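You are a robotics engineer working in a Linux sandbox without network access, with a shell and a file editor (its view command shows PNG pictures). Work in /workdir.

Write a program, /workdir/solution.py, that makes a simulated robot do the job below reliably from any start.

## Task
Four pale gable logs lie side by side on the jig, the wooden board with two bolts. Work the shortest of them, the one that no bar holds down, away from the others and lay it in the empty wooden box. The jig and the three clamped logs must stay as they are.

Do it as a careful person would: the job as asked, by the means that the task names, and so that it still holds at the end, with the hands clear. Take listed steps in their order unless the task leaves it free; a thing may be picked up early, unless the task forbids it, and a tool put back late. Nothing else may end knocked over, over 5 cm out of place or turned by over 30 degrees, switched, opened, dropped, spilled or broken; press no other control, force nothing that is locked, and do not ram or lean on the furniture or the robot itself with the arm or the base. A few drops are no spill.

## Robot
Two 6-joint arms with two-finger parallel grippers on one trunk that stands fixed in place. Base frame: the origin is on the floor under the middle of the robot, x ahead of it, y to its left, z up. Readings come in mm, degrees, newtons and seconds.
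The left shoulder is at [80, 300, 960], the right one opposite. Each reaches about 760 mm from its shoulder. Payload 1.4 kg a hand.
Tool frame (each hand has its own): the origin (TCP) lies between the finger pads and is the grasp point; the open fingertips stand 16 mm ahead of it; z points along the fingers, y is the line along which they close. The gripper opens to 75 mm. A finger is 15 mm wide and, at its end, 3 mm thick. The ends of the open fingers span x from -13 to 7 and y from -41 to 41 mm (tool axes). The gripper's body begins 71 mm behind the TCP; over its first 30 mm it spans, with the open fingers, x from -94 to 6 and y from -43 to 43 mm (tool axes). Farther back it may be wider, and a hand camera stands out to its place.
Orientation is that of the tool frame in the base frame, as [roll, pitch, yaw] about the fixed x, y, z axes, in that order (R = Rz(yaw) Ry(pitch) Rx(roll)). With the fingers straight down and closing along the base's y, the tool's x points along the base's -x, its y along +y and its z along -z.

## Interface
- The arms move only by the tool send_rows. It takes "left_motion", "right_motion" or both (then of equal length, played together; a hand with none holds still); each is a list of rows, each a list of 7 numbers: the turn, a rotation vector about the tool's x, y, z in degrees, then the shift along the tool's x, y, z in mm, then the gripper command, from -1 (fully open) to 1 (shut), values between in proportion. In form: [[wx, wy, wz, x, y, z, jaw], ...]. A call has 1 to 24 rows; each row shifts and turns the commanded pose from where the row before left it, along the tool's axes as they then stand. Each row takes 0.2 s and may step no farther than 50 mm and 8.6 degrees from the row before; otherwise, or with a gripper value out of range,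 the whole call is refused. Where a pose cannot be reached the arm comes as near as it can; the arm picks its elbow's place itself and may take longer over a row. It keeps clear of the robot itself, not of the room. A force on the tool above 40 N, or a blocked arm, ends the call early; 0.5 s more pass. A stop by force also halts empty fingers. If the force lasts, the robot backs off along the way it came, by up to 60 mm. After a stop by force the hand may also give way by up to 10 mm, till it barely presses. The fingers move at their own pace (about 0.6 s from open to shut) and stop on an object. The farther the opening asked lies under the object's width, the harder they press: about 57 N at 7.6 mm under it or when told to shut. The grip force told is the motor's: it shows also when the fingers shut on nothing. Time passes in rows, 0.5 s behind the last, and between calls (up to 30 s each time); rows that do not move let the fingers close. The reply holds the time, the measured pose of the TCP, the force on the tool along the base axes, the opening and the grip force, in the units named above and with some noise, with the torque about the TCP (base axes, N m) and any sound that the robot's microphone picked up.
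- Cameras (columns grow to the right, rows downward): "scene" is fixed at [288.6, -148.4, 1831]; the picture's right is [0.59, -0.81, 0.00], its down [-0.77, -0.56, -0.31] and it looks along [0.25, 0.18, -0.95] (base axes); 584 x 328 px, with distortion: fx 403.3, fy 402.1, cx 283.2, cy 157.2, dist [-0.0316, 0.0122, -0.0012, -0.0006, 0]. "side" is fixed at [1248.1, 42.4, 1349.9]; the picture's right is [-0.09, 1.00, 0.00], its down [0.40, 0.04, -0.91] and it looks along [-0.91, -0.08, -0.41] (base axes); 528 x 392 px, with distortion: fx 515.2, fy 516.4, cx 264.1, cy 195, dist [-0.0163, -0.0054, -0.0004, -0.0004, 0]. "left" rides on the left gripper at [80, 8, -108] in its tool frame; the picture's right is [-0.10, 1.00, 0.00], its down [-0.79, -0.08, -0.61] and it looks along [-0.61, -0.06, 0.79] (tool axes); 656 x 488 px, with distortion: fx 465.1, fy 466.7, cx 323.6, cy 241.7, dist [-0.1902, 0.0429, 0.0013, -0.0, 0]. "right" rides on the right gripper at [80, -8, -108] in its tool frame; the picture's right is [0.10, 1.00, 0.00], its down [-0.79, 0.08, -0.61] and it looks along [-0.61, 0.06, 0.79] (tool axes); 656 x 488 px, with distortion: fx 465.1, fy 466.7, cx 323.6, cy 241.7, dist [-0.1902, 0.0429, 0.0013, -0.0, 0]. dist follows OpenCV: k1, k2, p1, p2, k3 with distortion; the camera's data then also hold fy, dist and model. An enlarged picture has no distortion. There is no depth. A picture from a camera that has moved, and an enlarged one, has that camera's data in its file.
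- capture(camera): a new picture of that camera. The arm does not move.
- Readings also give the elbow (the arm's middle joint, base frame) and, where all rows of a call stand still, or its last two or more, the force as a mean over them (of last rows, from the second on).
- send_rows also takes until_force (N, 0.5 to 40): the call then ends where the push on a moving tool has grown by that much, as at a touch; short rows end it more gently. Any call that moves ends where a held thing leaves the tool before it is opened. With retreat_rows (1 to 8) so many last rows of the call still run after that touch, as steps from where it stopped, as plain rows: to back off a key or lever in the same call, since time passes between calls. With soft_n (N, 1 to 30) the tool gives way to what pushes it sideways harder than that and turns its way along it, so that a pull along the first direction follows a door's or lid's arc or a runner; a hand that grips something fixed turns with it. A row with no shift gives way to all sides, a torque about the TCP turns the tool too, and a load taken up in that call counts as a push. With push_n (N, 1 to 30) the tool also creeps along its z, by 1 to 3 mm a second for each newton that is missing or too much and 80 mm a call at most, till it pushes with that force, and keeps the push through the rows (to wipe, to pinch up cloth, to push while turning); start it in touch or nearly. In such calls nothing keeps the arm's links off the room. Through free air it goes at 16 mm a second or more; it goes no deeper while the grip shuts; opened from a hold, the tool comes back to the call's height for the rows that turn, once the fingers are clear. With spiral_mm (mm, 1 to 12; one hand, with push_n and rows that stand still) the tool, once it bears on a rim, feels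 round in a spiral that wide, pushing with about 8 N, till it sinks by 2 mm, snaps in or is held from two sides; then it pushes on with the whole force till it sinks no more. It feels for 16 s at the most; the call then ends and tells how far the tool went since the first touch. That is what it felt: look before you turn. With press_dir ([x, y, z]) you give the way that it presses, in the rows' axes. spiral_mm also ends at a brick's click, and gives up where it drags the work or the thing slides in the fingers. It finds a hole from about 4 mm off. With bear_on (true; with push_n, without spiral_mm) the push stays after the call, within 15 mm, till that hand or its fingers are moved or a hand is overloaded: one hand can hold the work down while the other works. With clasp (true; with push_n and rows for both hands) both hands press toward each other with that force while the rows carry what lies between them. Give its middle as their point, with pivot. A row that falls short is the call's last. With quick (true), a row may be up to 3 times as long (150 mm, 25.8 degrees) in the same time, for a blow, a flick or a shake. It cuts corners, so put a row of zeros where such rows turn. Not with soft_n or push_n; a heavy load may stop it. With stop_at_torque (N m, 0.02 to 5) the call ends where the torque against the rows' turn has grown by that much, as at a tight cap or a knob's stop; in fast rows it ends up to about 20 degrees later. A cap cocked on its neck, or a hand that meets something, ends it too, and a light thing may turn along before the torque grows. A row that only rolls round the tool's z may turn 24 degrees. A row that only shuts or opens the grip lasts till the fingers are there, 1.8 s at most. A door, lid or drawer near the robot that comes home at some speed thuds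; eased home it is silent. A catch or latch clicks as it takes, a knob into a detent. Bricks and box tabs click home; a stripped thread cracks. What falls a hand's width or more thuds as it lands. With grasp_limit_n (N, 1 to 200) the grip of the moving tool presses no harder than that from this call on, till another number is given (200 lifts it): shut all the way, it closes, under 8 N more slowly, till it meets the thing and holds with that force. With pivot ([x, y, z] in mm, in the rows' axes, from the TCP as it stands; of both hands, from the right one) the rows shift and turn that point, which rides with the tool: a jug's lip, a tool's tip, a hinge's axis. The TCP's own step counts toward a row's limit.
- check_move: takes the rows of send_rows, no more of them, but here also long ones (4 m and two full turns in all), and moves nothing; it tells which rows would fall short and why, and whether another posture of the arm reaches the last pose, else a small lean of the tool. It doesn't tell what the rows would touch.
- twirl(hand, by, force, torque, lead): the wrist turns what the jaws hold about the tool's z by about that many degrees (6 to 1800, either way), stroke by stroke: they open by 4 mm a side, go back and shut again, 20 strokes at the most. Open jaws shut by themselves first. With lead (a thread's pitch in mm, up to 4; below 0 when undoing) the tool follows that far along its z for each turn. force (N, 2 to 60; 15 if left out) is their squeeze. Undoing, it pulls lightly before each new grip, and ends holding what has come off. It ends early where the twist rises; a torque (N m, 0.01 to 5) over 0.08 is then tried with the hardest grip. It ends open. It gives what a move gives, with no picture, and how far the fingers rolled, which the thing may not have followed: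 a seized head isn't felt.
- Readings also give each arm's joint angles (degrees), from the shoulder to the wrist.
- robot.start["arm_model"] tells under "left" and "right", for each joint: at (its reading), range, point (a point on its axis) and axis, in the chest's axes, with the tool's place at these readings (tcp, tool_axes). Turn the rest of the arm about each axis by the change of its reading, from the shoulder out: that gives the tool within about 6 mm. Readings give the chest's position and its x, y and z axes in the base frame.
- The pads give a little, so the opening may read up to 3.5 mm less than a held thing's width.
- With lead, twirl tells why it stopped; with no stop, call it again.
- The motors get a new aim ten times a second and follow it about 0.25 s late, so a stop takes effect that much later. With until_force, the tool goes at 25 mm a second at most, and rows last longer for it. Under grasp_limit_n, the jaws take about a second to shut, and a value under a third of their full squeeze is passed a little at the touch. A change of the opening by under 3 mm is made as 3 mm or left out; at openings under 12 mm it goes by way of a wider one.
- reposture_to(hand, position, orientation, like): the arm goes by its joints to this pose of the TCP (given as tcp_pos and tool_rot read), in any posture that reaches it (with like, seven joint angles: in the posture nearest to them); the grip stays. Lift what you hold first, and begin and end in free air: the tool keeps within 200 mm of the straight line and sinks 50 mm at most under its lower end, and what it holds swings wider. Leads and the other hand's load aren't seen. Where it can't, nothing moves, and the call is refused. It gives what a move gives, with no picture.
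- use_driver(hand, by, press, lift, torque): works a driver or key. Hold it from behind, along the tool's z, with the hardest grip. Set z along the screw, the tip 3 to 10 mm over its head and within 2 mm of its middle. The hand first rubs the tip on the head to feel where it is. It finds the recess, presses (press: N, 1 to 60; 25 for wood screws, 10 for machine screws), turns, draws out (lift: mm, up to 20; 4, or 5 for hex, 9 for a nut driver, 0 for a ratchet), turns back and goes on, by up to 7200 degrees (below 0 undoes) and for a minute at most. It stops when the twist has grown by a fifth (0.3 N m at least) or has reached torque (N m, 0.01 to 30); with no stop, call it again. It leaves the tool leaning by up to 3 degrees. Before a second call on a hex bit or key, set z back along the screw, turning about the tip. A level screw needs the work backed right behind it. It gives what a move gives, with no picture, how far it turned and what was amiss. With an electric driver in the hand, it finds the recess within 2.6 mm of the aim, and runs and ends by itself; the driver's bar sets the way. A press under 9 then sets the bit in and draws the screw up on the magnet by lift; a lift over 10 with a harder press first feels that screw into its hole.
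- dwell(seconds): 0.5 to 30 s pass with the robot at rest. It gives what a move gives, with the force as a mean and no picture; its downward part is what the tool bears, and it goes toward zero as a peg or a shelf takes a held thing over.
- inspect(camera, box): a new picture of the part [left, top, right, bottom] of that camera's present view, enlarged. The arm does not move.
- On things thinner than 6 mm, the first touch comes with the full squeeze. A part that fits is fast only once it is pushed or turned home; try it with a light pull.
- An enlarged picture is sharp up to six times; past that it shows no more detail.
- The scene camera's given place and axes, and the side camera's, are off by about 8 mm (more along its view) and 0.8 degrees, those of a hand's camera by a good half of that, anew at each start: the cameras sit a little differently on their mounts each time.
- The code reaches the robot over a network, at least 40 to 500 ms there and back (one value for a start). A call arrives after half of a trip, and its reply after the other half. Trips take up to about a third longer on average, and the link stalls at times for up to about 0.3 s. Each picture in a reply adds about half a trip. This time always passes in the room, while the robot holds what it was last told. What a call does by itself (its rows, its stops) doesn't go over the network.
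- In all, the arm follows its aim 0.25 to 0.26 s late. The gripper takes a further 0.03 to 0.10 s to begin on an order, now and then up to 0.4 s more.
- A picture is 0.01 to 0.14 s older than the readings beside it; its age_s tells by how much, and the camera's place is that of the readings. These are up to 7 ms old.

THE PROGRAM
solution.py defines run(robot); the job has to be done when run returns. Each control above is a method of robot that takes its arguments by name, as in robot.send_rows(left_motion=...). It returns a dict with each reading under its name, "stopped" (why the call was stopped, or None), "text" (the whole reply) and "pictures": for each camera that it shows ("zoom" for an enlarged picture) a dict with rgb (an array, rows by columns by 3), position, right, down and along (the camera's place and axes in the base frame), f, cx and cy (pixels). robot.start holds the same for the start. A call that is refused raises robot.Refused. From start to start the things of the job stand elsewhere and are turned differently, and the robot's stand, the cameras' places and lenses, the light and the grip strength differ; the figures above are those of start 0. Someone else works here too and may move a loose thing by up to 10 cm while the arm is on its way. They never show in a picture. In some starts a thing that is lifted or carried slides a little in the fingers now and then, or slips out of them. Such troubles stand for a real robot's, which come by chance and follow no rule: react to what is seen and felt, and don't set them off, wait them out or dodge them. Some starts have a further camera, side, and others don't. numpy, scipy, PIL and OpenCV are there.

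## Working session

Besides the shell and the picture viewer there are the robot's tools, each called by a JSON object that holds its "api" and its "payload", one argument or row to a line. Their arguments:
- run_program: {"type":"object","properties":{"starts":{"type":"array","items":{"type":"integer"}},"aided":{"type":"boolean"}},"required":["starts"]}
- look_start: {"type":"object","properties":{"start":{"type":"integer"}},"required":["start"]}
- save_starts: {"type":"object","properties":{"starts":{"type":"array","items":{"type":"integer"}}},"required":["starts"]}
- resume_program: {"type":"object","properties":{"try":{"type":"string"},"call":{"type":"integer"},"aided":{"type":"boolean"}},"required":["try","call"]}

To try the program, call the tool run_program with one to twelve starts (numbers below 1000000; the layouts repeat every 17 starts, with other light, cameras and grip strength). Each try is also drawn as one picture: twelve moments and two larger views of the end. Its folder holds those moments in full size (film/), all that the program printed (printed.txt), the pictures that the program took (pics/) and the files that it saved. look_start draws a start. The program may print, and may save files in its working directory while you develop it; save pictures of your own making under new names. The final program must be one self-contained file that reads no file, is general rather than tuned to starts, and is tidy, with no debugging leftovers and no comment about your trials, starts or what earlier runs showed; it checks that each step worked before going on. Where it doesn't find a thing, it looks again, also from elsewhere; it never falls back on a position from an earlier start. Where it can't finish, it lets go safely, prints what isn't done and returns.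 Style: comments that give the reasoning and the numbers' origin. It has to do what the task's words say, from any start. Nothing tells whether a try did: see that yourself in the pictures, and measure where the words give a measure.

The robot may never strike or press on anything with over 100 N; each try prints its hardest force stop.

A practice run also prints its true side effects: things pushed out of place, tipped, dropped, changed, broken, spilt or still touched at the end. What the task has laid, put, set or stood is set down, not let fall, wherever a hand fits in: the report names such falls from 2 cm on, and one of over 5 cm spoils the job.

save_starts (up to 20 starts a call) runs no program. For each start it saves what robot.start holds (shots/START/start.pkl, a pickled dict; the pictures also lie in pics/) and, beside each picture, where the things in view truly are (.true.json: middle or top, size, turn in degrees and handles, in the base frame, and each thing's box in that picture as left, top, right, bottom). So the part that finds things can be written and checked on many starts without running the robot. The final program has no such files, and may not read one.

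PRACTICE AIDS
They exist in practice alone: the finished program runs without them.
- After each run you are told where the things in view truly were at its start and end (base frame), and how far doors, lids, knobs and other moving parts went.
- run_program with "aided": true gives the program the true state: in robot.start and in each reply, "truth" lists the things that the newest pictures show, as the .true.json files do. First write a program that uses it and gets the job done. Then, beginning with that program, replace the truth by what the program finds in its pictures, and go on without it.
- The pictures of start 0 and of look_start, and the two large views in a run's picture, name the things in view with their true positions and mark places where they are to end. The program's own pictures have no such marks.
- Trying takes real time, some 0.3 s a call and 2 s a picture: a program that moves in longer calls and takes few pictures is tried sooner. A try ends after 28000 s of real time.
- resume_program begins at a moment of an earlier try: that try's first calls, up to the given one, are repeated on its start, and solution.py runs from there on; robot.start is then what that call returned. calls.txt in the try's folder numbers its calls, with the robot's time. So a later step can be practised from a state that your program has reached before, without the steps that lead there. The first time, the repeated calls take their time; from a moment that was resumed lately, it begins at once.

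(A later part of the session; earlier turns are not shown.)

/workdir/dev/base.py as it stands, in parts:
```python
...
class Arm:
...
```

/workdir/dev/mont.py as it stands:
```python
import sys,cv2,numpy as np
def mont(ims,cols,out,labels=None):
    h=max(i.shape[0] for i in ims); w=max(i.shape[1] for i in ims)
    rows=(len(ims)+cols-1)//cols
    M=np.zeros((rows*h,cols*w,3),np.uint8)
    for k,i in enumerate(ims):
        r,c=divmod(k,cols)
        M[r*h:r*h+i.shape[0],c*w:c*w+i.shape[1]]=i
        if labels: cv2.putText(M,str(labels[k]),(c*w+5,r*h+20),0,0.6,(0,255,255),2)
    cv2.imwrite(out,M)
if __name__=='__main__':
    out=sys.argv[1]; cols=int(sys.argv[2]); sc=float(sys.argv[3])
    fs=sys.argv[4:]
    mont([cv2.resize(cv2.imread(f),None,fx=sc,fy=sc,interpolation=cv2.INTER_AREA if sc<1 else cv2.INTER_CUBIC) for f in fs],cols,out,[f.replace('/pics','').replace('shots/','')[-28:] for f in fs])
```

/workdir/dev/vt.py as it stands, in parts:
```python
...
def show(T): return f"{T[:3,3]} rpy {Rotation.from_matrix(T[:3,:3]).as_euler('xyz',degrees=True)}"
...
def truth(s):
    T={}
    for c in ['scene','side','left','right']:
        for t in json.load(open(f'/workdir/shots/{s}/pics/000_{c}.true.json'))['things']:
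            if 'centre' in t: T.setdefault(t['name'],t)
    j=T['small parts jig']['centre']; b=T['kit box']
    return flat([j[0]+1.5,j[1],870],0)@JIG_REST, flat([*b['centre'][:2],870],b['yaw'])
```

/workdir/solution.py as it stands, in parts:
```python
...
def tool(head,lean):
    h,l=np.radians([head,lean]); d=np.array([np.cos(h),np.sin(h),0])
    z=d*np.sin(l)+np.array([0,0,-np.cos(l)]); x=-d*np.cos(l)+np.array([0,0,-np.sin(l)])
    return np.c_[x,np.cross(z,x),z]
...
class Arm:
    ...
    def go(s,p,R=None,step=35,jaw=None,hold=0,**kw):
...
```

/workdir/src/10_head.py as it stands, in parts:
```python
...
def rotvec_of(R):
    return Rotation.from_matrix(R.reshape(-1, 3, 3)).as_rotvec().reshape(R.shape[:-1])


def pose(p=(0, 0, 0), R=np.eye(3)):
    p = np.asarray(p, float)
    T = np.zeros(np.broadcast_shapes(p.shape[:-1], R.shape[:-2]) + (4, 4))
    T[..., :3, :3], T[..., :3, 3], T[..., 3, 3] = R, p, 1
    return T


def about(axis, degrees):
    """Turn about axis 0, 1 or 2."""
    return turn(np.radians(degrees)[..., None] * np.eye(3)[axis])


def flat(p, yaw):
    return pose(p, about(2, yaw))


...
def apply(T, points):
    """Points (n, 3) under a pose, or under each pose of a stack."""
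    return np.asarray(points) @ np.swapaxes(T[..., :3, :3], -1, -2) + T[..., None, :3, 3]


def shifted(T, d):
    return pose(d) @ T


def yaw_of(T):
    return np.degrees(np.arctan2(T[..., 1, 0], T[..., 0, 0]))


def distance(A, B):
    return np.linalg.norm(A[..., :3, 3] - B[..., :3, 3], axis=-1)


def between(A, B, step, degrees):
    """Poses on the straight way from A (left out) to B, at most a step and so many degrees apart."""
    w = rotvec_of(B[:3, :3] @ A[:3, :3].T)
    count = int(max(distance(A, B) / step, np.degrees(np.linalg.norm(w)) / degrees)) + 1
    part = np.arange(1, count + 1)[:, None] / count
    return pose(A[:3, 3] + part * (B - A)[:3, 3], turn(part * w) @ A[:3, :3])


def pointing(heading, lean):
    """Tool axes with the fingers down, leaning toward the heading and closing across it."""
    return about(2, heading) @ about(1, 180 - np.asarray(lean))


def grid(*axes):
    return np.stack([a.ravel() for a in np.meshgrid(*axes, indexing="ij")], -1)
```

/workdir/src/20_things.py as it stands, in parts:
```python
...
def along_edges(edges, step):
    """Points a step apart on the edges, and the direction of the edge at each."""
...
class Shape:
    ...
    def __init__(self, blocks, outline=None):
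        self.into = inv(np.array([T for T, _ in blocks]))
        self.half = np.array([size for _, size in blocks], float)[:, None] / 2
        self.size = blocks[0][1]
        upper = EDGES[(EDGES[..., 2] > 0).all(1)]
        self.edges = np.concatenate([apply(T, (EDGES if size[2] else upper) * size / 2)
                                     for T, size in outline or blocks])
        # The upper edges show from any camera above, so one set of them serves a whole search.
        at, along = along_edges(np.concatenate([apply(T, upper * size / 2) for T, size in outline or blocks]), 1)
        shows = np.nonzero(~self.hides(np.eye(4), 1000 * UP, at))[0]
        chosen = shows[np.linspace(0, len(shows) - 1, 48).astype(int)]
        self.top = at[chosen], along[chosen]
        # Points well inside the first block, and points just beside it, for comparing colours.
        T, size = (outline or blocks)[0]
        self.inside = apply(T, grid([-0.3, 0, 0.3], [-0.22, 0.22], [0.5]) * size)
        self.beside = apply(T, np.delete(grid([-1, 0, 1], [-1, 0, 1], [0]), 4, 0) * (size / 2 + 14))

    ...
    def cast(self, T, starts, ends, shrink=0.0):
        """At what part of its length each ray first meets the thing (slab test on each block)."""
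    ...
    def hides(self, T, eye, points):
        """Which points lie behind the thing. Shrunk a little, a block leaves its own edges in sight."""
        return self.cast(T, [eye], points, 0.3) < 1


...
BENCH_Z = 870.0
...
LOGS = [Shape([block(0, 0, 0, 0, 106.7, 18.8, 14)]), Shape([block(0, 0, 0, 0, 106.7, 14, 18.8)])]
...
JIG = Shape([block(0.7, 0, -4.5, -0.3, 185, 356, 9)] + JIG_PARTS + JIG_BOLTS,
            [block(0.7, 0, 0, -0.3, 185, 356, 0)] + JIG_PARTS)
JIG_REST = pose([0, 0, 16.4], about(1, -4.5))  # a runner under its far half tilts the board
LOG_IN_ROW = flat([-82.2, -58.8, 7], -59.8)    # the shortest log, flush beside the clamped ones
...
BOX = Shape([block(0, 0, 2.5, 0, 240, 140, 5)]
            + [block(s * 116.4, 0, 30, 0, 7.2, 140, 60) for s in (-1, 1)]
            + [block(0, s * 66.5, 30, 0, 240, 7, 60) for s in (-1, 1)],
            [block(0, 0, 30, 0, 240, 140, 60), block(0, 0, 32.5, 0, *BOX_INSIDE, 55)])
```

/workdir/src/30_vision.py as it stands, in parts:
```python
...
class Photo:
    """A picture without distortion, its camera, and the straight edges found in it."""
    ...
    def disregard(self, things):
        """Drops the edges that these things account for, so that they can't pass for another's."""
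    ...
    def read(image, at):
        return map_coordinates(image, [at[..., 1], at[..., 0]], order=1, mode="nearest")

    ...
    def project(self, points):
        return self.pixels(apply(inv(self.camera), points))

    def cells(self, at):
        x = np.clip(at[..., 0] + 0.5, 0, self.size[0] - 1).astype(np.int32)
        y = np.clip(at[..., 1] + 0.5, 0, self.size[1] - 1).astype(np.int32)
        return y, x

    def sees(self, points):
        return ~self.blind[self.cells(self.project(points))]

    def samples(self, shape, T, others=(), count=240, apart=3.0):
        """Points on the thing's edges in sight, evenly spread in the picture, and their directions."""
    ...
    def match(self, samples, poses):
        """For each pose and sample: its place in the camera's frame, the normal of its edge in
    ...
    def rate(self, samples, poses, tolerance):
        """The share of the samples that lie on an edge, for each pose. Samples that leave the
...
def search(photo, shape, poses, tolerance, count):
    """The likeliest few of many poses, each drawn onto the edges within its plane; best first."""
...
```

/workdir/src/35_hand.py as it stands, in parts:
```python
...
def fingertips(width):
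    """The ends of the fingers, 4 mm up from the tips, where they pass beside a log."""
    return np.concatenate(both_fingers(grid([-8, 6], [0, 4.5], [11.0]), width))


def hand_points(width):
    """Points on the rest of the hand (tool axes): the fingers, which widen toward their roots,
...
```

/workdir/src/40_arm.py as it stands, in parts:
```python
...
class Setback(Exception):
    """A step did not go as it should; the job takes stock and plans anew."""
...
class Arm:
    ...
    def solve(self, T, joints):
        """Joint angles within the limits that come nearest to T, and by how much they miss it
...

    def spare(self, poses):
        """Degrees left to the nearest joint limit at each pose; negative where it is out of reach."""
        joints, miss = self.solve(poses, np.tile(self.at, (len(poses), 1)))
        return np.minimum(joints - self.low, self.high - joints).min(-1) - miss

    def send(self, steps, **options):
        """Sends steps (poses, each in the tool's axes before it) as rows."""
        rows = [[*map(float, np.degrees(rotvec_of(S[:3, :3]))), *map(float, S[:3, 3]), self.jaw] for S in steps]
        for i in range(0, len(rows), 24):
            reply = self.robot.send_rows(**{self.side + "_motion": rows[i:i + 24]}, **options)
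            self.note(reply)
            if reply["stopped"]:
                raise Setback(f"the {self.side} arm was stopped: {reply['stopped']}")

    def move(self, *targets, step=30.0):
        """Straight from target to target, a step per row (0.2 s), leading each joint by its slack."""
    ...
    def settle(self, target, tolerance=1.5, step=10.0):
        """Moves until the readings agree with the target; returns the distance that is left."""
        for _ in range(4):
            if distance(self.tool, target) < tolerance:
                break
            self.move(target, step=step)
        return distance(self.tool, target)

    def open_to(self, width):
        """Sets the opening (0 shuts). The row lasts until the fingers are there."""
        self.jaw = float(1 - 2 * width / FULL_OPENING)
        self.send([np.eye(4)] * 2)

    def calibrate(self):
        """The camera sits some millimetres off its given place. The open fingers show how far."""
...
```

```bash
cd /workdir && cat > src/50_bench.py <<'E'
# --------------------------------------------------------------------------- planning
# Choices are rated by their margins. A margin of 10 is about what the hand may be off after a
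# close look; 20 is ample.
OPENING = 40.0  # leaves 10 mm on each side of the log
# The wrist can't point straight down this far out, so the hand leans along the log. Beyond
# 38 degrees its camera would come too near the bench.
LEANS = np.array([8, 14, 20, 26, 32, 38.0])
HALF_TURN = flat([0, 0, 0], 180)


def soft_min(*margins):
    """The least of the margins, smoothed so that widening any tight one pays."""
    return -4 * np.log(sum(np.exp(-np.clip(m, -60, 36) / 4) for m in margins))


def hand_at(tip):
    """For each lean, the tool's pose in the log's axes that has the fingertips at this point."""
    axes = pointing(0, LEANS)
    return pose(tip - axes @ TIP, axes)


def level_poses(xs, ys, yaws, z=0.0):
    x, y, yaw = grid(xs, ys, yaws).T
    return flat(np.c_[x, y, np.full(len(x), z)], yaw)


def ring(radius):
    return radius * about(2, np.arange(0, 360, 30))[:, :, 0]


class Bench:
    """Where the things stand, and what room that leaves for the hands."""

    def __init__(self):
        self.jig = self.box = self.log = None
        self.log_shape = LOGS[0]
        self.front = None  # a pose on the bench's front edge, with x running onto the bench
        self.overview = None

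    def things(self, but=None):
        return [(shape, T) for shape, T in ((JIG, self.jig), (BOX, self.box)) if T is not None and shape is not but]

    def gap(self, points, sideways=False):
        return np.minimum.reduce([shape.gap(T, points, sideways) for shape, T in self.things()])

    def ground(self, points):
        """The height of whatever is uppermost at each point's x and y."""
        foot = points.reshape(-1, 3) * [1, 1, 0] + BENCH_Z * UP
        part = np.minimum.reduce([shape.cast(T, foot + 100 * UP, foot) for shape, T in self.things()])
        return (BENCH_Z + 100 * (1 - np.minimum(part, 1))).reshape(points.shape[:-1])

    def resting(self, shape, T):
        """How the log comes to rest at T's place and yaw: with its middle as low as it can be."""
        level = flat(T[:3, 3] * [1, 1, 0], yaw_of(T))
        under = grid(np.linspace(-49, 49, 15), [-4, 4], [0])
        slopes = grid(np.linspace(-0.7, 0.7, 141), np.linspace(-0.1, 0.1, 21))
        heights = (self.ground(apply(level, under)) - slopes @ under[:, :2].T).max(1)
        best = np.argmin(heights + 0.5 * np.abs(slopes).sum(1))
        pitch, roll = np.degrees(np.arctan(slopes[best]))
        return level @ pose(heights[best] * UP, about(1, -pitch) @ about(0, roll)) @ pose(shape.size * UP / 2)

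    def log_points(self, height=0.0):
        """The log's outline, at a height above its middle."""
        return grid(np.linspace(-0.5, 0.5, 9), [-0.5, 0.5], [0]) * self.log_shape.size + height * UP

    def log_gap(self, logs):
        return self.gap(apply(logs, self.log_points()), sideways=True).min(-1)

    def log_in_box(self):
        local = apply(inv(self.box) @ self.log, self.log_points())
        return (np.abs(local[:, :2]) < BOX_INSIDE / 2 + 3).all() and local[:, 2].max() < 30

    def support(self):
        """The jig or the box, if the log lies on it."""
        return [(shape, T) for shape, T in self.things() if shape.gap(T, apply(self.log, self.log_points())).min() < 12]

    def grips(self):
        """Tool poses in the log's axes: about its middle, the tips 1.5 mm above what it lies on."""
        return hand_at([4, 0, 1.5 - self.log_shape.size[2] / 2])

    def ease(self, arm, tools, width=OPENING):
        """The margin that the hand has at each pose: to the things, the bench and its joint limits."""
        shape, tools = tools.shape[:-2], tools.reshape(-1, 4, 4)
        tips = self.gap(apply(tools, fingertips(width)), sideways=True).min(-1)
        points = apply(tools, hand_points(width))
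        # A turn of the hand that the camera misses counts for more the farther out a point is.
        doubts = 0.45 + np.linalg.norm(hand_points(width), axis=1) / 250
        rest = (np.minimum(self.gap(points), points[..., 2] - BENCH_Z) / doubts).min(-1)
        reach = np.minimum(arm.spare(tools), arm.spare(shifted(tools, 50 * UP)))
        return soft_min(2.2 * tips, rest, 2 * reach + 6).reshape(shape)

    def places_in_box(self):
        z = 5 + self.log_shape.size[2] / 2
        logs = self.box @ level_poses(np.arange(-84, 85, 12), np.arange(-36, 37, 9), np.arange(0, 360, 10), z)
        logs = logs[(np.abs(apply(inv(self.box) @ logs, self.log_points())[..., :2]) < BOX_INSIDE / 2 - 4).all((1, 2))]
        return logs, self.log_gap(logs)

    def places_on_bench(self):
        """Places where one hand could leave the log for the other: midway between the shoulders,
        clear of the things and the front edge, and where the overview shows bare bench."""
        z = BENCH_Z + self.log_shape.size[2] / 2
        logs = level_poses(np.arange(420, 660, 12), np.arange(-200, 201, 16), np.arange(-96, 97, 12), z)
        points = apply(logs, self.log_points())
        margin = np.minimum(self.log_gap(logs), apply(inv(self.front), points)[..., 0].min(-1))
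        free = (margin > 4) & (self.ground(points).max(-1) < BENCH_Z + 1)
        looks = self.overview.wood[self.overview.cells(self.overview.project(points[free]))]
        # Wood lying there differs from the bench by 1 or more on this scale, shadows by a third.
        return logs[free], np.minimum(margin[free], 45 * (1.2 - np.ptp(looks, axis=-1)))

    def options(self, arm, grips, places):
        """The margin of laying the log at each place (rows) from each grip (columns)."""
        logs, margins = places
        return soft_min(self.ease(arm, logs[:, None] @ grips), margins[:, None])

    def destinations(self, arm, other, grips):
        """For each grip, the best place to lay the log, and its rating: in the box where this arm
        has a fair margin there, else where the other arm can take over and does better."""
        in_box = self.places_in_box()
        logs, rating = in_box[0], self.options(arm, grips, in_box)
        if rating.max() < 14:
            on_bench = self.places_on_bench()
            onward = self.options(other, self.grips(), in_box).max(0)
            onward = np.maximum(*(np.minimum(self.ease(other, (on_bench[0] @ end)[:, None] @ self.grips()), onward + 4)
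                                  for end in (np.eye(4), HALF_TURN))).max(1)
            relay = soft_min(self.options(arm, grips, on_bench), onward[:, None])
            logs, rating = np.concatenate([logs, on_bench[0]]), np.concatenate([rating, relay - 2])
        return logs[rating.argmax(0)], rating.max(0)

    def picks(self, arms, logs):
        """The margins for gripping the log at these poses: [arm, end, pose, lean]."""
        return np.array([[self.ease(arm, (logs @ end)[:, None] @ self.grips()) for end in (np.eye(4), HALF_TURN)]
                         for arm in arms])


E
cat > dev/t10.py <<'E'
exec(open('dev/vt.py').read())
class R: pass
for s in range(17):
    r=R(); r.start=pickle.load(open(f'shots/{s}/start.pkl','rb')); arms=[Arm(r,'left'),Arm(r,'right')]
    b=Bench(); b.jig,b.box=truth(s); b.front=flat([b.jig[0,3]-189,0,870],0); b.overview=Photo(r.start['pictures']['scene']); b.overview.wood*=0
    t=time.time()
    home=b.resting(LOGS[0],b.jig@LOG_IN_ROW); b.log=b.jig@shifted(LOG_IN_ROW,[0,-52,0])
    pk=b.picks(arms,b.log[None])[:,:,0]
    L,m=b.destinations(arms[0],arms[1],b.grips()); tot=np.minimum(m,pk[0,0]); i=tot.argmax()
    d=b.options(arms[0],b.grips(),b.places_in_box()).max(0); dr=b.options(arms[1],b.grips(),b.places_in_box()).max(0)
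    print(s,'jig',b.jig[:2,3],'box',b.box[:2,3],round(yaw_of(b.box)),'pick',pk[0,0],'Ldirect',d.max().round(1),'R',dr.round(0),'->',LEANS[i],L[i][:3,3],round(yaw_of(L[i])),m[i].round(1),round(time.time()-t,1))
print(show(home),show(b.jig@LOG_IN_ROW),b.picks(arms,home[None]).max())
E
python dev/t10.py
```

```text
0 jig [668.5 230. ] box [ 563. -148.] 116 pick [-26.6 -16.6  -6.6   3.2  18.6  17.5] Ldirect -3.0 R [-5. -3.  6. 15. 11. 11.] -> 38.0 [540.  24. 877.] 0 4.4 3.6
1 jig [618.5 280. ] box [ 501. -151.] 84 pick [-0.  17.8 20.6 19.6 18.6 17.5] Ldirect 4.3 R [16. 23. 24. 24. 22. 20.] -> 26.0 [516.  40. 877.] 0 20.2 5.3
2 jig [618.5 180. ] box [ 567. -278.] 10 pick [-17.9  -4.4  10.   19.6  18.6  17.5] Ldirect -58.0 R [ 7. 22. 26. 24. 22. 20.] -> 26.0 [480.   8. 877.] -84 22.5 6.5
3 jig [618.5 180. ] box [ 563. -208.] -120 pick [-18.2  -4.6   8.9  19.6  18.6  17.5] Ldirect -37.1 R [ 3. 16. 23. 24. 22. 20.] -> 26.0 [480.  72. 877.] -96 20.1 4.2
4 jig [668.5 280. ] box [ 614. -109.] -125 pick [-19.7 -10.4  -1.2  16.2  18.6  17.5] Ldirect -32.2 R [-14. -10.  -1.  10.  19.  20.] -> 38.0 [552.  40. 877.] 24 12.9 4.2
5 jig [618.5 230. ] box [ 552. -136.] -66 pick [-55.    4.3  20.6  19.6  18.6  17.5] Ldirect 0.9 R [-4. -1.  9. 16. 11. 11.] -> 38.0 [504.  24. 877.] 0 9.8 3.9
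6 jig [668.5 180. ] box [ 580. -299.] -170 pick [-35.4 -24.7 -14.   -3.4  13.5  17.5] Ldirect -60.0 R [ 6. 18. 26. 24. 22. 20.] -> 38.0 [552. -24. 877.] -12 15.3 6.0
7 jig [668.5 280. ] box [628. -59.] -1 pick [-19.6 -10.4  -1.2  16.3  18.6  17.5] Ldirect -2.6 R [-19. -21. -11.  -0.   9.  19.] -> 38.0 [528.  88. 877.] 48 0.6 3.9
8 jig [668.5 230. ] box [ 602. -129.] -41 pick [-26.7 -16.6  -6.6   3.2  18.6  17.5] Ldirect -9.7 R [-12. -11.  -1.  11.  11.  15.] -> 38.0 [528.  88. 877.] 48 1.1 3.4
9 jig [618.5 180. ] box [ 522. -278.] -100 pick [-15.5  -4.6   9.2  19.6  18.6  17.5] Ldirect -35.7 R [13. 20. 22. 21. 19. 19.] -> 26.0 [480.  40. 877.] -84 20.5 5.6
10 jig [668.5 230. ] box [ 641. -127.] 77 pick [-26.6 -16.6  -6.6   3.2  18.6  17.5] Ldirect -34.6 R [-27. -24. -16.  -5.   3.   9.] -> 38.0 [504. -24. 877.] -84 6.3 4.2
11 jig [618.5 280. ] box [545. -73.] 178 pick [-0.3 17.8 20.6 19.6 18.6 17.5] Ldirect 16.3 R [ 1. 11. 22. 24. 22. 20.] -> 38.0 [508.7 -80.7 882. ] -12 16.3 2.1
12 jig [618.5 230. ] box [ 547. -150.] -92 pick [-54.9   4.4  20.6  19.6  18.6  17.5] Ldirect -2.9 R [-0.  8. 19. 20. 19. 19.] -> 38.0 [504.  24. 877.] -12 16.3 4.0
13 jig [618.5 230. ] box [ 546. -120.] 106 pick [-54.    4.4  20.6  19.6  18.6  17.5] Ldirect 3.6 R [-4. -1.  9. 15. 10. 11.] -> 32.0 [480. 136. 877.] 60 7.3 3.9
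14 jig [668.5 230. ] box [ 675. -161.] 98 pick [-26.5 -16.5  -6.5   3.3  18.6  17.5] Ldirect -50.9 R [-60. -45. -40. -29. -16.  -3.] -> 38.0 [564.   8. 877.] 0 -1.0 4.8
15 jig [668.5 180. ] box [ 585. -218.] -95 pick [-35.2 -24.5 -13.8  -3.2  14.2  17.5] Ldirect -35.0 R [-6. -3.  6. 16. 12. 15.] -> 38.0 [552. -24. 877.] -12 13.9 3.8
16 jig [618.5 230. ] box [ 541. -108.] -119 pick [-54.9   4.3  20.6  19.6  18.6  17.5] Ldirect -1.0 R [ 3. 15. 24. 24. 22. 20.] -> 26.0 [468. 104. 877.] -96 12.7 3.6
[535.4 171.2 886.9] rpy [  4.   -2.3 -59.9] [536.  171.2 886.9] rpy [  3.9  -2.3 -59.9] -9.270387142696288
```

```bash
cd /workdir && python - <<'E'
p='/workdir/src/40_arm.py'; s=open(p).read()
i=s.index('    def spare('); j=s.index('    def send(')
s=s[:i]+'''    def strain(self, poses):
        """By how many degrees the tool's axes would have to give way 15 mm beyond and above each pose."""
        poses = shifted(poses, self.error[:3, 3] * [-1, -1, 0])
        out = (poses[:, :3, 3] - self.points[0]) * [1, 1, 0]
        beyond = shifted(poses, 15 * (out / np.linalg.norm(out, axis=1, keepdims=True) + UP))
        return self.solve(beyond, np.tile(self.at, (len(poses), 1)))[1]

'''+s[j:]
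open(p,'w').write(s)
p='/workdir/src/50_bench.py'; s=open(p).read()
s=s.replace("LEANS = np.array([8, 14, 20, 26, 32, 38.0])","LEANS = np.array([12, 19, 25, 30, 34, 38.0])")
s=s.replace('''        """Tool poses in the log's axes: about its middle, the tips 1.5 mm above what it lies on."""
        return hand_at([4, 0, 1.5 - self.log_shape.size[2] / 2])
''','''        """Tool poses in the log's axes, the tips 1.5 mm above what it lies on. The log weighs
        some 15 g, so it can as well be held off its middle, where that helps the reach."""
        return np.concatenate([hand_at([x, 0, 1.5 - self.log_shape.size[2] / 2]) for x in (4, -18, 24)])
''')
i=s.index('    def ease('); j=s.index('    def places_in_box(')
s=s[:i]+'''    def ease(self, arm, tools, width=OPENING):
        """The margin that the hand has at each pose: to the things, the bench and the end of its reach."""
        margins = 26 - 2.5 * arm.strain(tools.reshape(-1, 4, 4)).reshape(tools.shape[:-2])
        near = margins > -5
        tips = self.gap(apply(tools[near], fingertips(width)), sideways=True).min(-1)
        points = apply(tools[near], hand_points(width))
        # A turn of the hand that the camera misses counts for more the farther out a point is.
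        doubts = 0.45 + np.linalg.norm(hand_points(width), axis=1) / 250
        rest = (np.minimum(self.gap(points), points[..., 2] - BENCH_Z) / doubts).min(-1)
        margins[near] = soft_min(margins[near], 2.2 * tips, rest)
        return margins

'''+s[j:]
s=s.replace('''        margin = np.minimum(self.log_gap(logs), apply(inv(self.front), points)[..., 0].min(-1))
''','''        # The log lies safely with its middle 20 mm in, even if one end juts out a little.
        inward = apply(inv(self.front), points)[..., 0]
        margin = np.minimum.reduce([self.log_gap(logs), inward.mean(-1) - 20, inward.min(-1) + 25])
''')
open(p,'w').write(s)
p='/workdir/dev/t10.py'; s=open(p).read()
s=s.replace("'pick',pk[0,0],","").replace("'R',dr.round(0)","'R',dr.max().round(1),LEANS[dr.argmax()%6],dr.argmax()//6").replace("LEANS[i],","LEANS[i%6],i//6,'pick',pk[0,0,i].round(1),")
open(p,'w').write(s)
E
python dev/t10.py
```

```text
0 jig [668.5 230. ] box [ 563. -148.] 116 Ldirect 8.6 R 16.7 34.0 0 -> 34.0 1 pick 17.7 [528.  24. 877.] 0 14.5 6.3
1 jig [618.5 280. ] box [ 501. -151.] 84 Ldirect 9.8 R 24.5 12.0 1 -> 12.0 1 pick 20.4 [492.  56. 877.] 0 20.3 9.2
2 jig [618.5 180. ] box [ 567. -278.] 10 Ldirect -43.1 R 24.5 12.0 1 -> 19.0 1 pick 19.8 [480.  24. 877.] -96 20.1 11.3
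3 jig [618.5 180. ] box [ 563. -208.] -120 Ldirect -16.7 R 24.0 12.0 1 -> 19.0 1 pick 19.8 [480.  24. 877.] -96 20.1 7.0
4 jig [668.5 280. ] box [ 614. -109.] -125 Ldirect -10.6 R 20.9 30.0 1 -> 25.0 1 pick 19.1 [540.  40. 877.] 12 19.4 5.7
5 jig [618.5 230. ] box [ 552. -136.] -66 Ldirect 14.2 R 16.7 25.0 0 -> 38.0 1 pick 17.1 [ 550.5 -110.4  882. ] -56 14.2 2.6
6 jig [668.5 180. ] box [ 580. -299.] -170 Ldirect -60.0 R 24.4 12.0 1 -> 30.0 1 pick 18.3 [540. -40. 877.] -24 20.1 9.1
7 jig [668.5 280. ] box [628. -59.] -1 Ldirect 5.4 R 20.0 34.0 1 -> 25.0 1 pick 19.1 [528.  72. 877.] 0 15.9 5.6
8 jig [668.5 230. ] box [ 602. -129.] -41 Ldirect 7.8 R 18.0 34.0 1 -> 25.0 1 pick 19.1 [516. 104. 877.] 48 13.3 5.2
9 jig [618.5 180. ] box [ 522. -278.] -100 Ldirect -14.8 R 24.5 12.0 1 -> 19.0 1 pick 19.8 [480.  56. 877.] -96 20.0 10.2
10 jig [668.5 230. ] box [ 641. -127.] 77 Ldirect -13.6 R 10.5 38.0 0 -> 38.0 2 pick 17.1 [528.  56. 877.] -96 11.8 6.1
11 jig [618.5 280. ] box [545. -73.] 178 Ldirect 19.2 R 23.7 19.0 1 -> 34.0 1 pick 17.7 [520.7 -81.2 882. ] -12 18.5 2.7
12 jig [618.5 230. ] box [ 547. -150.] -92 Ldirect 3.0 R 22.8 25.0 1 -> 30.0 1 pick 18.4 [492.  24. 877.] -12 18.2 6.6
13 jig [618.5 230. ] box [ 546. -120.] 106 Ldirect 15.4 R 16.6 25.0 0 -> 38.0 1 pick 17.1 [548.  -94.4 882. ] -64 15.4 2.8
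14 jig [668.5 230. ] box [ 675. -161.] 98 Ldirect -33.6 R 8.2 38.0 0 -> 30.0 1 pick 18.4 [552.   8. 877.] -12 10.1 8.8
15 jig [668.5 180. ] box [ 585. -218.] -95 Ldirect -14.0 R 17.5 30.0 0 -> 34.0 1 pick 17.7 [552. -40. 877.] -12 18.0 6.2
16 jig [618.5 230. ] box [ 541. -108.] -119 Ldirect 8.7 R 24.1 12.0 1 -> 12.0 1 pick 20.4 [480. 120. 877.] 72 16.8 5.9
[535.4 171.2 886.9] rpy [  4.   -2.3 -59.9] [536.  171.2 886.9] rpy [  3.9  -2.3 -59.9] -9.268102982857387
```

```bash
cd /workdir && python - <<'E'
p='/workdir/src/50_bench.py'; s=open(p).read()
s=s.replace('''        # The log lies safely with its middle 20 mm in, even if one end juts out a little.
        inward = apply(inv(self.front), points)[..., 0]
        margin = np.minimum.reduce([self.log_gap(logs), inward.mean(-1) - 20, inward.min(-1) + 25])
''','''        margin = np.minimum(self.log_gap(logs), self.front_margin(logs))
''')
s=s.replace('''    def log_in_box(self):''','''    def front_margin(self, logs):
        """The log lies safely with its middle 20 mm in from the edge, even if one end juts out a little."""
        inward = apply(inv(self.front) @ logs, self.log_points())[..., 0]
        return np.minimum(inward.mean(-1) - 20, inward.min(-1) + 25)

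    def borne(self, logs, x, radius):
        """Which part of a ring under the log, x along it, lies on what bears the log."""
        points = apply(logs, ring(radius) + [x, 0, -self.log_shape.size[2] / 2])
        return (np.abs(points[..., 2] - self.ground(points)) < 3).mean(-1)

    def log_in_box(self):''')
s=s.rstrip('\n')+'''

    def plan_drag(self, arms):
        """The arm, the pose of its shut fingertips on the log (log's axes) and the shift that
        frees the log's sides best without pushing anything or drawing it over an edge."""
        shifts = np.concatenate([r * about(2, np.arange(0, 360, 5))[:, :, 0] for r in (35, 56)])
        gaps = self.log_gap(self.log @ pose(shifts * np.array([0.2, 0.5, 1])[:, None, None])).min(0)
        shifts = shifts[gaps > self.log_gap(self.log) - 1]
        if not len(shifts):
            raise Setback("the log is hemmed in")
        ends = self.log @ pose(shifts)
        rating = soft_min(self.picks(arms, ends).max((0, 1, 3)), self.front_margin(ends))
        shift = shifts[np.argmax(rating + 40 * self.borne(ends, 0, 9))]
        way = self.log @ pose([0 * shift, shift / 2, shift])
        # Pressed where it overhangs, the log would tip.
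        x = max((0, 20, -20), key=lambda x: self.borne(way, x, 18).min())
        top = self.log_shape.size[2] / 2
        presses = np.concatenate([hand_at([x, 0, top]), HALF_TURN @ hand_at([-x, 0, top])])
        margins = np.array([self.ease(arm, way[:, None] @ presses, 0).min(0) for arm in arms])
        arm, press = np.unravel_index(margins.argmax(), margins.shape)
        if margins.max() < 0:
            raise Setback("no hand can get at the log")
        return arms[arm], presses[press], self.log[:3, :3] @ shift


'''
open(p,'w').write(s)
E
cat > src/60_eyes.py <<'E'
# --------------------------------------------------------------------------- finding the things
WORK_X, WORK_Y = (400, 850), (-520, 520)  # the part of the bench that is searched: what the arms reach
PARKS = {side: pose([310, sign * 370, 990], pointing(sign * 10, 10)) for side, sign in (("left", 1), ("right", -1))}


def travel(bench, arm, goal, load=()):
    """Up, across and down to the goal, no higher than it takes to clear the things by 25 mm."""
    points = np.concatenate([hand_points(arm.width), fingertips(arm.width), np.reshape(load, (-1, 3))])
    lowest = max(arm.tool[2, 3], goal[2, 3])
    for height in np.arange(lowest, max(lowest + 1, BENCH_Z + 140), 8):
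        A, B = (shifted(T, (height - T[2, 3]) * UP) for T in (arm.tool, goal))
        if len(bench.things()) == 2 and bench.gap(apply(between(A, B, 10, 5), points)).min() > 25:
            break
    arm.move(A, B, goal)


class Eyes:
    """Finds the things with the fixed cameras, and with the hands' where those fail."""

    def __init__(self, robot, arms, bench):
        self.robot, self.arms, self.bench = robot, arms, bench
        self.fixed = {name: Photo(robot.start["pictures"][name])
                      for name in ("scene", "side") if name in robot.start["pictures"]}

    def zoom(self, name, points, border):
        """An enlarged picture of the points and a border (mm) around them, or None if out of view."""
        whole = self.fixed[name]
        at = whole.project(np.concatenate([points + d for d in ring(border)]))
        low, high = np.clip([at.min(0), at.max(0)], 0, whole.size).astype(int)
        if (high - low).min() < 12:
            return None
        return Photo(self.robot.inspect(camera=name, box=[*map(int, low), *map(int, high)])["pictures"]["zoom"])

    def overviews(self, target):
        """Whole pictures, with the fixed camera's name if it is one. The hands look down on
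        the target and on the bench before them, from 140 mm above it."""
        for name in self.fixed:
            yield Photo(self.robot.capture(camera=name)["pictures"][name]), name
        for spot in [target, [600, 200, 0], [600, -200, 0], [560, 0, 0]]:
            for arm in sorted(self.arms, key=lambda arm: np.linalg.norm(arm.points[0] - spot))[:1]:
                out = (spot - arm.points[0]) * [1, 1, 0]
                reach = np.linalg.norm(out)
                place = arm.points[0] * [1, 1, 0] + out / reach * np.clip(reach - 110, 300, 480) + (BENCH_Z + 140) * UP
                travel(self.bench, arm, pose(place, pointing(np.degrees(np.arctan2(out[1], out[0])), 5)))
                photo = arm.photo()
                travel(self.bench, arm, PARKS[arm.side])
                yield photo, None

    def anchor(self, photo, name, shape, T):
        """Corrects the picture's camera by a thing whose place is known."""
        # The data sheet's errors of the fixed cameras, and those of the arms' readings.
        spread = (0.8, 8) if name else (3, 12)
        seen, share = fit(photo, shape, T, [(photo.camera[:3, 3], *spread)], self.bench.things(but=shape), 6000)
        if share > 0.5 and len(photo.samples(shape, seen)[0]) > 100:
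            photo.camera = T @ inv(seen) @ photo.camera
            return True
        return False

    def check(self, photo, name, shape, rest, guess):
        """Fits the jig or the box near a guess: its share of edges, and its pose on the bench."""
        if name:
            photo = self.zoom(name, apply(guess, shape.top[0]), 25)
        if photo is None:
            return 0.0, guess
        tilt = 0.8 if name else 3
        T, share = fit(photo, shape, guess, [(guess[:3, 3], [tilt, tilt, 2], 9)], self.bench.things(but=shape), 8000)
        T = T @ inv(rest)
        return share, flat([*T[:2, 3], BENCH_Z], yaw_of(T)) @ rest

    def find(self, shape, rest, last, called):
        """True fits put about 0.8 of the edges on the picture's, chance ones under 0.45."""
        best = (0.0, None) if last is None else self.check(None, "scene", shape, rest, last)
        if best[0] > 0.65:
            return best[1]
        poses = level_poses(np.arange(*WORK_X, 11), np.arange(*WORK_Y, 11), np.arange(0, 360, 6), BENCH_Z) @ rest
        for photo, name in self.overviews(np.array([600, 0, 0]) if last is None else last[:3, 3]):
            for guess in search(photo, shape, poses, 4 if name else 12, 6):
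                best = max(best, self.check(photo, name, shape, rest, guess), key=lambda found: found[0])
                if best[0] > 0.65:
                    break
            if best[0] > 0.5:
                return best[1]
        raise Setback(f"the {called} was not found")

    def find_box(self):
        self.bench.box = self.find(BOX, np.eye(4), self.bench.box, "box")

    def find_front(self):
        """The bench's front edge: of the long lines before the jig the last, since those of
        drawers and floor lie farther out. Failing that, the bench is trusted only under the jig."""
        bench = self.bench
        photo = bench.overview = Photo(self.robot.capture(camera="scene")["pictures"]["scene"])
        nearest = apply(bench.jig, JIG.top[0])[:, 0].min()
        lines = level_poses(np.arange(nearest - 220, nearest - 30, 2), [0], np.arange(-12, 12, 0.4), BENCH_Z)
        shares = photo.rate(along_edges(np.array([[[0, -400, 0], [0, 400, 0]]]), 10), lines, 1.5)
        clear = lines[shares > max(0.85 * shares.max(), 0.4)]
        bench.front = clear[clear[:, 0, 3].argmax()] if len(clear) else flat([nearest, 0, BENCH_Z], 0)

    def log_in(self, photo, name, near, radius):
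        """The best fit of the log within a radius of a pose: its score, shape and pose."""
        bench = self.bench
        for shape, T in sorted(bench.things(), key=lambda thing: thing[0].gap(thing[1], near[None, :3, 3])[0]):
            if self.anchor(photo, name, shape, T):
                break
        photo.disregard(bench.things())
        guesses = [bench.resting(LOGS[0], T) for T in self.log_guesses(photo, near, radius, 4)] + [near]
        best = 0.0, None, None
        for shape, guess in itertools.product(LOGS, guesses):
            T, _ = fit(photo, shape, bench.resting(shape, guess), [(guess[:3, 3], [0.5, 0.5, 1.5], [2, 2, 0.5])],
                       bench.things(), 300)
            if shape.gap(T, apply(bench.jig, JIG.top[0])).min() > -np.inf:
                best = max(best, (log_score(photo, bench, shape, T), shape, T), key=lambda found: found[0])
        return best

    def log_guesses(self, photo, near, radius, count):
        spots = grid(np.arange(*WORK_X, 4.0), np.arange(*WORK_Y, 4.0), [BENCH_Z])
        spots = spots[photo.sees(spots) & (np.linalg.norm((spots - near[:3, 3])[:, :2], axis=1) < radius)]
        spots[:, 2] = self.bench.ground(spots) + 7
        poses = flat(spots[:, None], np.arange(0, 180, 6)).reshape(-1, 4, 4)
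        tolerance = max(2.0, 3.2 * photo.f / distance(photo.camera, near))  # 3.2 mm: half a step and half a turn
        return search(photo, LOGS[0], poses, tolerance, count)

    def find_log(self):
        """Looks where the log should be, and then wherever a camera shows something like it."""
        bench = self.bench
        near = bench.jig @ LOG_IN_ROW if bench.log is None else bench.log

        def looks():
            yield self.zoom("scene", near[None, :3, 3], 130), "scene", near, 70
            for photo, name in self.overviews(near[:3, 3]):
                if name is None:
                    yield photo, None, near, 400
                    continue
                yield self.zoom(name, near[None, :3, 3], 170), name, near, 170
                photo.disregard(bench.things())
                for guess in self.log_guesses(photo, near, 400, 4):
                    yield self.zoom(name, guess[None, :3, 3], 130), name, guess, 30

        for photo, *where in looks():
            score, shape, T = self.log_in(photo, *where) if photo else (0, None, None)
            if score > 0.6:
                bench.log_shape, bench.log = shape, bench.resting(shape, T)
                return
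        raise Setback("the log was not found")

    def survey(self):
        bench = self.bench
        bench.jig = self.find(JIG, JIG_REST, bench.jig, "jig")
        self.find_box()
        if bench.front is None:
            self.find_front()
        self.find_log()


def log_score(photo, bench, shape, T):
    """How well the outline of the log's top shows. Other things have long parallel edges too,
    so the short ends weigh nearly as much as the sides, and enough of both must be in sight."""
    at, along = along_edges(shape.upper, 1.5)
    _, _, miss, trust, shows = (part[0] for part in photo.match((at, along), T[None]))
    for other, where in bench.things():
        shows = shows & ~other.hides(where, photo.camera[:3, 3], apply(T, at))
    tolerance = max(1.5, photo.f / distance(photo.camera, T))  # the edges are rounded by about 1 mm
    weight = np.where(np.abs(along[:, 0]) > 0.5, 1.0, 3.5) * shows
    found = trust / (1 + (np.linalg.norm(miss, axis=1) / tolerance) ** 4)
    return (weight * found).sum() / max(weight.sum(), 0.6 * len(at) * 1.35)


E
python - <<'E'
p='/workdir/src/20_things.py'; s=open(p).read()
s=s.replace('''        at, along = along_edges(np.concatenate([apply(T, upper * size / 2) for T, size in outline or blocks]), 1)
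''','''        self.upper = np.concatenate([apply(T, upper * size / 2) for T, size in outline or blocks])
        at, along = along_edges(self.upper, 1)
''')
open(p,'w').write(s)
p='/workdir/src/60_eyes.py'; s=open(p).read()
s=s.replace('''            if shape.gap(T, apply(bench.jig, JIG.top[0])).min() > -np.inf:
                best = max(best, (log_score''','''            best = max(best, (log_score''')
open(p,'w').write(s)
E
cat > src/70_job.py <<'E'
# --------------------------------------------------------------------------- the job
def backed(T, mm):
    """The tool drawn back along its fingers; what they aim at stays in the camera's view."""
    return T @ pose([0, 0, -mm])


class Job:
    def __init__(self, robot):
        self.arms = [Arm(robot, "left"), Arm(robot, "right")]
        self.bench = Bench()
        self.eyes = Eyes(robot, self.arms, self.bench)
        self.grip = None  # while the log is held: the arm, and its tool's pose in the log's axes
        self.place = None

    def other(self, arm):
        return self.arms[arm is self.arms[0]]

    def holding(self):
        """Whether the log is still between the fingers; they read up to 3.5 mm less than its width."""
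        return self.grip is not None and 9 < self.grip[0].width < 23

    def rise(self, arm, mm):
        """Straight up. After pressing, the arm's aim lies well below it, so this may take a second go."""
        goal = shifted(arm.tool, mm * UP)
        for _ in range(4):
            arm.move(goal, step=10)
            if arm.tool[2, 3] > goal[2, 3] - 10:
                break

    def clear_hands(self):
        """Takes the empty hands out of the fixed cameras' way, and opens them."""
        for arm in self.arms:
            if distance(arm.tool, PARKS[arm.side]) > 30:
                if arm.tool[2, 3] < BENCH_Z + 40:
                    self.rise(arm, 40)
                travel(self.bench, arm, PARKS[arm.side])
            if arm.width < FULL_OPENING - 3:
                arm.open_to(FULL_OPENING)
            if arm.true_mount is None:
                arm.calibrate()

    def sight(self, arm, photo, shape, T, spread, least):
        """Corrects where the hand is by a thing in its picture, if so many of its edges fit."""
        seen, share = fit(photo, shape, T, [(arm.tool[:3, 3], *spread)], self.bench.things(but=shape))
        if share < least:
            return False
        correction = T @ inv(seen)
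        arm.tool, photo.camera = correction @ arm.tool, correction @ photo.camera
        return True

    def approach(self, arm, aim):
        """Brings the hand to 22 mm before a pose given in the log's axes. The readings are off by
        some degrees and millimetres that change with the posture, so it looks three times on
        the way in; this also tells if someone has moved the log."""
        bench = self.bench
        travel(bench, arm, backed(bench.log @ aim, 90))
        for back, spread in ((90, (3, 13)), (48, (1.5, 5)), (22, (1, 3))):
            arm.settle(backed(bench.log @ aim, back), tolerance=back / 10)
            photo = arm.photo()
            if any(self.sight(arm, photo, shape, T, spread, 0.35) for shape, T in bench.support()):
                seen, share = fit(photo, bench.log_shape, bench.log, [(bench.log[:3, 3], 1, [2, 2, 1])],
                                  bench.things(), 2000)
                bench.log, found = seen, share > 0.35
            else:
                found = self.sight(arm, photo, bench.log_shape, bench.log, spread, 0.35)
            if not found:
                raise Setback("the log is not where it was seen")
        arm.settle(backed(bench.log @ aim, 22))

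    def drag(self):
        """Draws the log away from its neighbours with the shut fingertips on its top. Their rubber
        holds better on the log than the log does on the board, so a light push is enough."""
        arm, press, shift = self.bench.plan_drag(self.arms)
        arm.open_to(0)
        self.approach(arm, press)
        target = self.bench.log @ press
        arm.settle(shifted(target, 5 * UP), step=5)
        push = {"push_n": 4, "press_dir": [float(d) for d in -arm.reading[2, :3]]}
        arm.send([np.eye(4)] * 8, **push)
        if abs(arm.tool[2, 3] - target[2, 3]) > 9:
            raise Setback("the fingertips did not land on the log")
        start = arm.tool[:3, 3]
        for _ in range(3):  # the soft arm trails its aim, so what is missing is added
            left = (start + shift - arm.tool[:3, 3]) * [1, 1, 0]
            if left @ shift < 4 * np.linalg.norm(shift):
                break
            rows = int(np.linalg.norm(left) / 3) + 1
            arm.send([pose(left @ arm.reading[:3, :3] / rows)] * rows, **push)
        self.bench.log = shifted(self.bench.log, shift)
        self.rise(arm, 35)

    def plan_pick(self):
        """The arm, grip and destination with the widest margin, or None if the fingers have no room."""
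        bench, plans = self.bench, []
        for arm, picks in zip(self.arms, bench.picks(self.arms, bench.log[None])[:, :, 0]):
            if picks.max() > 5:
                places, ratings = bench.destinations(arm, self.other(arm), bench.grips())
                totals = np.where(picks > 5, soft_min(picks, ratings), -np.inf)
                end, i = np.unravel_index(totals.argmax(), totals.shape)
                plans.append((totals.max(), arm, end, bench.grips()[i], places[i]))
        return max(plans, key=lambda plan: plan[0])[1:] if plans else None

    def pick(self, arm, end, grip, place):
        bench = self.bench
        if end:
            bench.log = bench.log @ HALF_TURN
        arm.open_to(OPENING)
        self.approach(arm, grip)
        arm.move(backed(bench.log @ grip, 6), step=5)
        if arm.settle(bench.log @ grip, step=4) > 7:
            raise Setback("the fingers did not get down beside the log")
        arm.open_to(0)
        self.grip, self.place = (arm, grip), place
        if not self.holding():
            raise Setback("the fingers missed the log")
        self.rise(arm, 30)

    def look_at_load(self, arm, photo):
        """Finds how the log sits in the fingers: it may have slid along itself or swung between them."""
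        if not self.holding():
            raise Setback("the log slipped out of the fingers")
        grip, camera = self.grip[1], photo.camera
        photo.camera = grip @ arm.true_mount
        seen, share = fit(photo, self.bench.log_shape, np.eye(4), [(grip[:3, 3], [3, 6, 2], [8, 1, 3])], tries=6000)
        photo.camera = camera
        if share > 0.35:
            self.grip = arm, inv(seen) @ grip
        return self.grip[1]

    def deliver(self):
        """Carries the log to its place, looks again from above it, and sets it down."""
        bench, arm = self.bench, self.grip[0]
        grip = self.look_at_load(arm, arm.photo())
        into_box = BOX.gap(bench.box, self.place[None, :3, 3])[0] < 12
        load = apply(inv(grip), bench.log_points(-bench.log_shape.size[2] / 2))
        travel(bench, arm, shifted(self.place @ grip, (80 if into_box else 30) * UP), load)
        for height, spread in ((80, (3, 12)), (30, (1.5, 4))) if into_box else ((30, (2, 6)),):
            arm.settle(shifted(self.place @ grip, height * UP), tolerance=3)
            photo = arm.photo()
            grip = self.look_at_load(arm, photo)
            if into_box and not self.sight(arm, photo, BOX, bench.box, spread, 0.35):
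                raise Setback("the box is not where it was seen")
            arm.settle(shifted(self.place @ grip, height * UP), tolerance=3)
        self.set_down(arm, self.place @ grip)

    def set_down(self, arm, target):
        """Lowers the log until the hand stops following its aim, and only then lets go. The arm
        gives 5 mm to a newton, so aiming a little too deep is gentle."""
        arm.settle(shifted(target, 10 * UP), tolerance=2, step=5)
        for depth in (3, 8, 13, 18):
            aim = shifted(target, -depth * UP)
            arm.move(aim, step=3)
            if arm.tool[2, 3] > aim[2, 3] + 3.5:
                break
        self.bench.log = self.place
        self.grip = None
        arm.open_to(OPENING - 4)
        self.rise(arm, 40)

    def step(self):
        """Does what is due as things stand; true once the log is seen in the box with the hands away."""
        if self.holding():
            self.deliver()
            return False
        self.grip = None
        self.clear_hands()
        self.eyes.survey()
        if self.bench.log_in_box():
            return True
        plan = self.plan_pick()
        if plan:
            self.pick(*plan)
        else:
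            self.drag()
        return False


def run(robot):
    job = Job(robot)
    for _ in range(10):
        try:
            if job.step():
                print("The shortest log lies in the box.")
                return
        except (Setback, robot.Refused) as setback:
            print("Setback:", setback)
    print("Not done: the shortest log is not in the box.")
E
cat > dev/patch.py <<'E'


# ======== development logging ========
import time as _time
np.set_printoptions(precision=1, suppress=True, linewidth=200)
_N = [0]; _R = [None]
def L(*a):
    with open("log.txt", "a") as f: print(*a, file=f)
def show(T): return f"{T[:3,3]} {Rotation.from_matrix(T[:3,:3]).as_euler('xyz',degrees=True)}"
def _name(shape): return {id(JIG):'JIG',id(BOX):'BOX',id(LOGS[0]):'LOG',id(LOGS[1]):'LOGe'}.get(id(shape),'FING')
def draw(ph,items):
    im=np.ascontiguousarray(ph.rgb[...,::-1]).copy()
    for sh,T,oth in items:
        s=ph.samples(sh,T,oth,400)
        if not len(s[0]): continue
        _,_,miss,_,_=ph.match(s,T[None])
        for (x,y),m in zip(ph.project(apply(T,s[0])),np.linalg.norm(miss[0],axis=1)):
            cv2.circle(im,(int(x*16),int(y*16)),16,(0,200,0) if m<2 else (0,0,255),-1,cv2.LINE_AA,4)
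    return im
_fit = fit
def fit(photo, shape, T, sources, others=(), tries=20000):
    F, share = _fit(photo, shape, T, sources, others, tries)
    if tries > 300:
        _N[0] += 1
        L(f"  fit#{_N[0]} {_name(shape)} {share:.2f} d", (F-T)[:3,3], np.degrees(rotvec_of(F[:3,:3]@T[:3,:3].T)))
        im=draw(photo,[(shape,F,others)]); cv2.putText(im,f"#{_N[0]} {_name(shape)} {share:.2f}",(5,im.shape[0]-8),0,.7,(0,255,255),2)
        cv2.imwrite(f"f{_N[0]:03d}.jpg", im)
    return F, share
def _wrap(cls, name, after=None):
    old = getattr(cls, name)
    def new(self, *a, **k):
        if not after: L(f"{name} t={_time.process_time():.0f}")
        try: r = old(self, *a, **k)
        except Setback as e:
            L("!!", name, e); raise
        if after: after(self, r, *a, **k)
        return r
    setattr(cls, name, new)
def _moved(self, r, *t, **k):
    L(f"    {self.side[0]} move to", t[-1][:3,3], "err", (self.tool-t[-1])[:3,3], np.degrees(rotvec_of(self.tool[:3,:3]@t[-1][:3,:3].T)), "q", self.joints, "w", self.width)
def _sent(self, r, steps, **k):
    if k or len(steps)==2 and np.allclose(steps[0],np.eye(4)): L(f"    {self.side[0]} send", len(steps), list(k), self.tool[:3,3], "w", self.width)
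def _login(self, r, photo, *a):
    _N[0] += 1
    L(f"  log_in#{_N[0]} {a[0]} r={a[2]} score {r[0]:.2f}", _name(r[1]), show(r[2]) if r[1] else None)
    if r[1]:
        im=draw(photo,[(r[1],r[2],self.bench.things())]); cv2.putText(im,f"#{_N[0]} log_in {r[0]:.2f}",(5,im.shape[0]-8),0,.7,(0,255,255),2); cv2.imwrite(f"f{_N[0]:03d}.jpg", im)
_wrap(Arm,'move',_moved); _wrap(Arm,'send',_sent); _wrap(Eyes,'log_in',_login)
_wrap(Eyes,'survey',lambda s,r: L("SURVEY jig",show(s.bench.jig),"box",show(s.bench.box),"log",show(s.bench.log),"in jig",show(inv(s.bench.jig)@s.bench.log),"front",show(s.bench.front)))
_wrap(Job,'sight',lambda s,r,arm,*a,**k: L("  sight",r,"error",show(arm.error)))
_wrap(Job,'plan_pick',lambda s,r: L("PLAN",r and (r[0].side,r[1],show(r[2]),show(r[3]))))
_wrap(Bench,'plan_drag',lambda s,r,*a: L("DRAG",r[0].side,show(r[1]),r[2]))
_wrap(Bench,'destinations',lambda s,r,arm,*a: L("  dest",arm.side,r[1].max().round(1)))
for _m in ('drag','pick','deliver','set_down','clear_hands'): _wrap(Job,_m)
E
cat > dev/build.sh <<'E'
#!/bin/bash
cd /workdir; cat src/[0-9]*.py > solution.py
[ "$1" = dev ] && cat dev/patch.py >> solution.py
python -c "import ast;ast.parse(open('solution.py').read())" && wc -l solution.py
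E
chmod +x dev/build.sh; dev/build.sh dev
cat > dev/t11.py <<'E'
exec(open('dev/vt.py').read())
class R:
    def capture(s,camera): return {'pictures':s.start['pictures']}
for s in range(17):
    r=R(); r.start=pickle.load(open(f'shots/{s}/start.pkl','rb')); j=Job(r); b=j.bench
    b.jig,b.box=truth(s); j.eyes.find_front(); b.log=b.resting(LOGS[0],b.jig@LOG_IN_ROW)
    t=time.time(); a,p,sh=b.plan_drag(j.arms)
    print(s,(b.front[0,3]-b.jig[0,3]).round(),yaw_of(b.front).round(1),a.side,show(p),sh,round(time.time()-t,1))
E
python dev/t11.py
```

```text
1169 solution.py
0 -188.0 -0.4 left [15.1  0.  22.4] rpy [180.  34. 180.] [  0.2 -56.   -0. ] 0.2
1 -176.0 -0.8 left [16.1  0.  22.7] rpy [180.  30. 180.] [  0.2 -56.   -0. ] 0.2
2 -194.0 0.8 left [16.1  0.  22.7] rpy [180.  30. 180.] [  0.2 -56.   -0. ] 0.2
3 -182.0 -0.8 left [16.1  0.  22.7] rpy [180.  30. 180.] [  0.2 -56.   -0. ] 0.2
4 -190.0 0.4 left [15.1  0.  22.4] rpy [180.  34. 180.] [  0.2 -56.   -0. ] 0.2
5 -114.0 0.0 left [16.1  0.  22.7] rpy [180.  30. 180.] [  5.1 -55.8   0.4] 0.2
6 -186.0 -0.4 left [14.  0. 22.] rpy [180.  38. 180.] [  0.2 -56.   -0. ] 0.2
7 -192.0 -0.4 left [15.1  0.  22.4] rpy [180.  34. 180.] [  0.2 -56.   -0. ] 0.2
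8 -176.0 -0.8 left [15.1  0.  22.4] rpy [180.  34. 180.] [  0.2 -56.   -0. ] 0.2
9 -182.0 -0.8 left [16.1  0.  22.7] rpy [180.  30. 180.] [  0.2 -56.   -0. ] 0.2
10 -178.0 0.8 left [15.1  0.  22.4] rpy [180.  34. 180.] [  0.2 -56.   -0. ] 0.2
11 -212.0 -0.4 left [16.1  0.  22.7] rpy [180.  30. 180.] [  0.2 -56.   -0. ] 0.2
12 -184.0 -0.8 left [16.1  0.  22.7] rpy [180.  30. 180.] [  0.2 -56.   -0. ] 0.2
13 -194.0 -1.2 left [16.1  0.  22.7] rpy [180.  30. 180.] [  0.2 -56.   -0. ] 0.2
14 -184.0 0.0 left [15.1  0.  22.4] rpy [180.  34. 180.] [  0.2 -56.   -0. ] 0.2
15 -206.0 -1.2 left [14.  0. 22.] rpy [180.  38. 180.] [  0.2 -56.   -0. ] 0.2
16 -200.0 0.0 left [16.1  0.  22.7] rpy [180.  30. 180.] [  0.2 -56.   -0. ] 0.2
```

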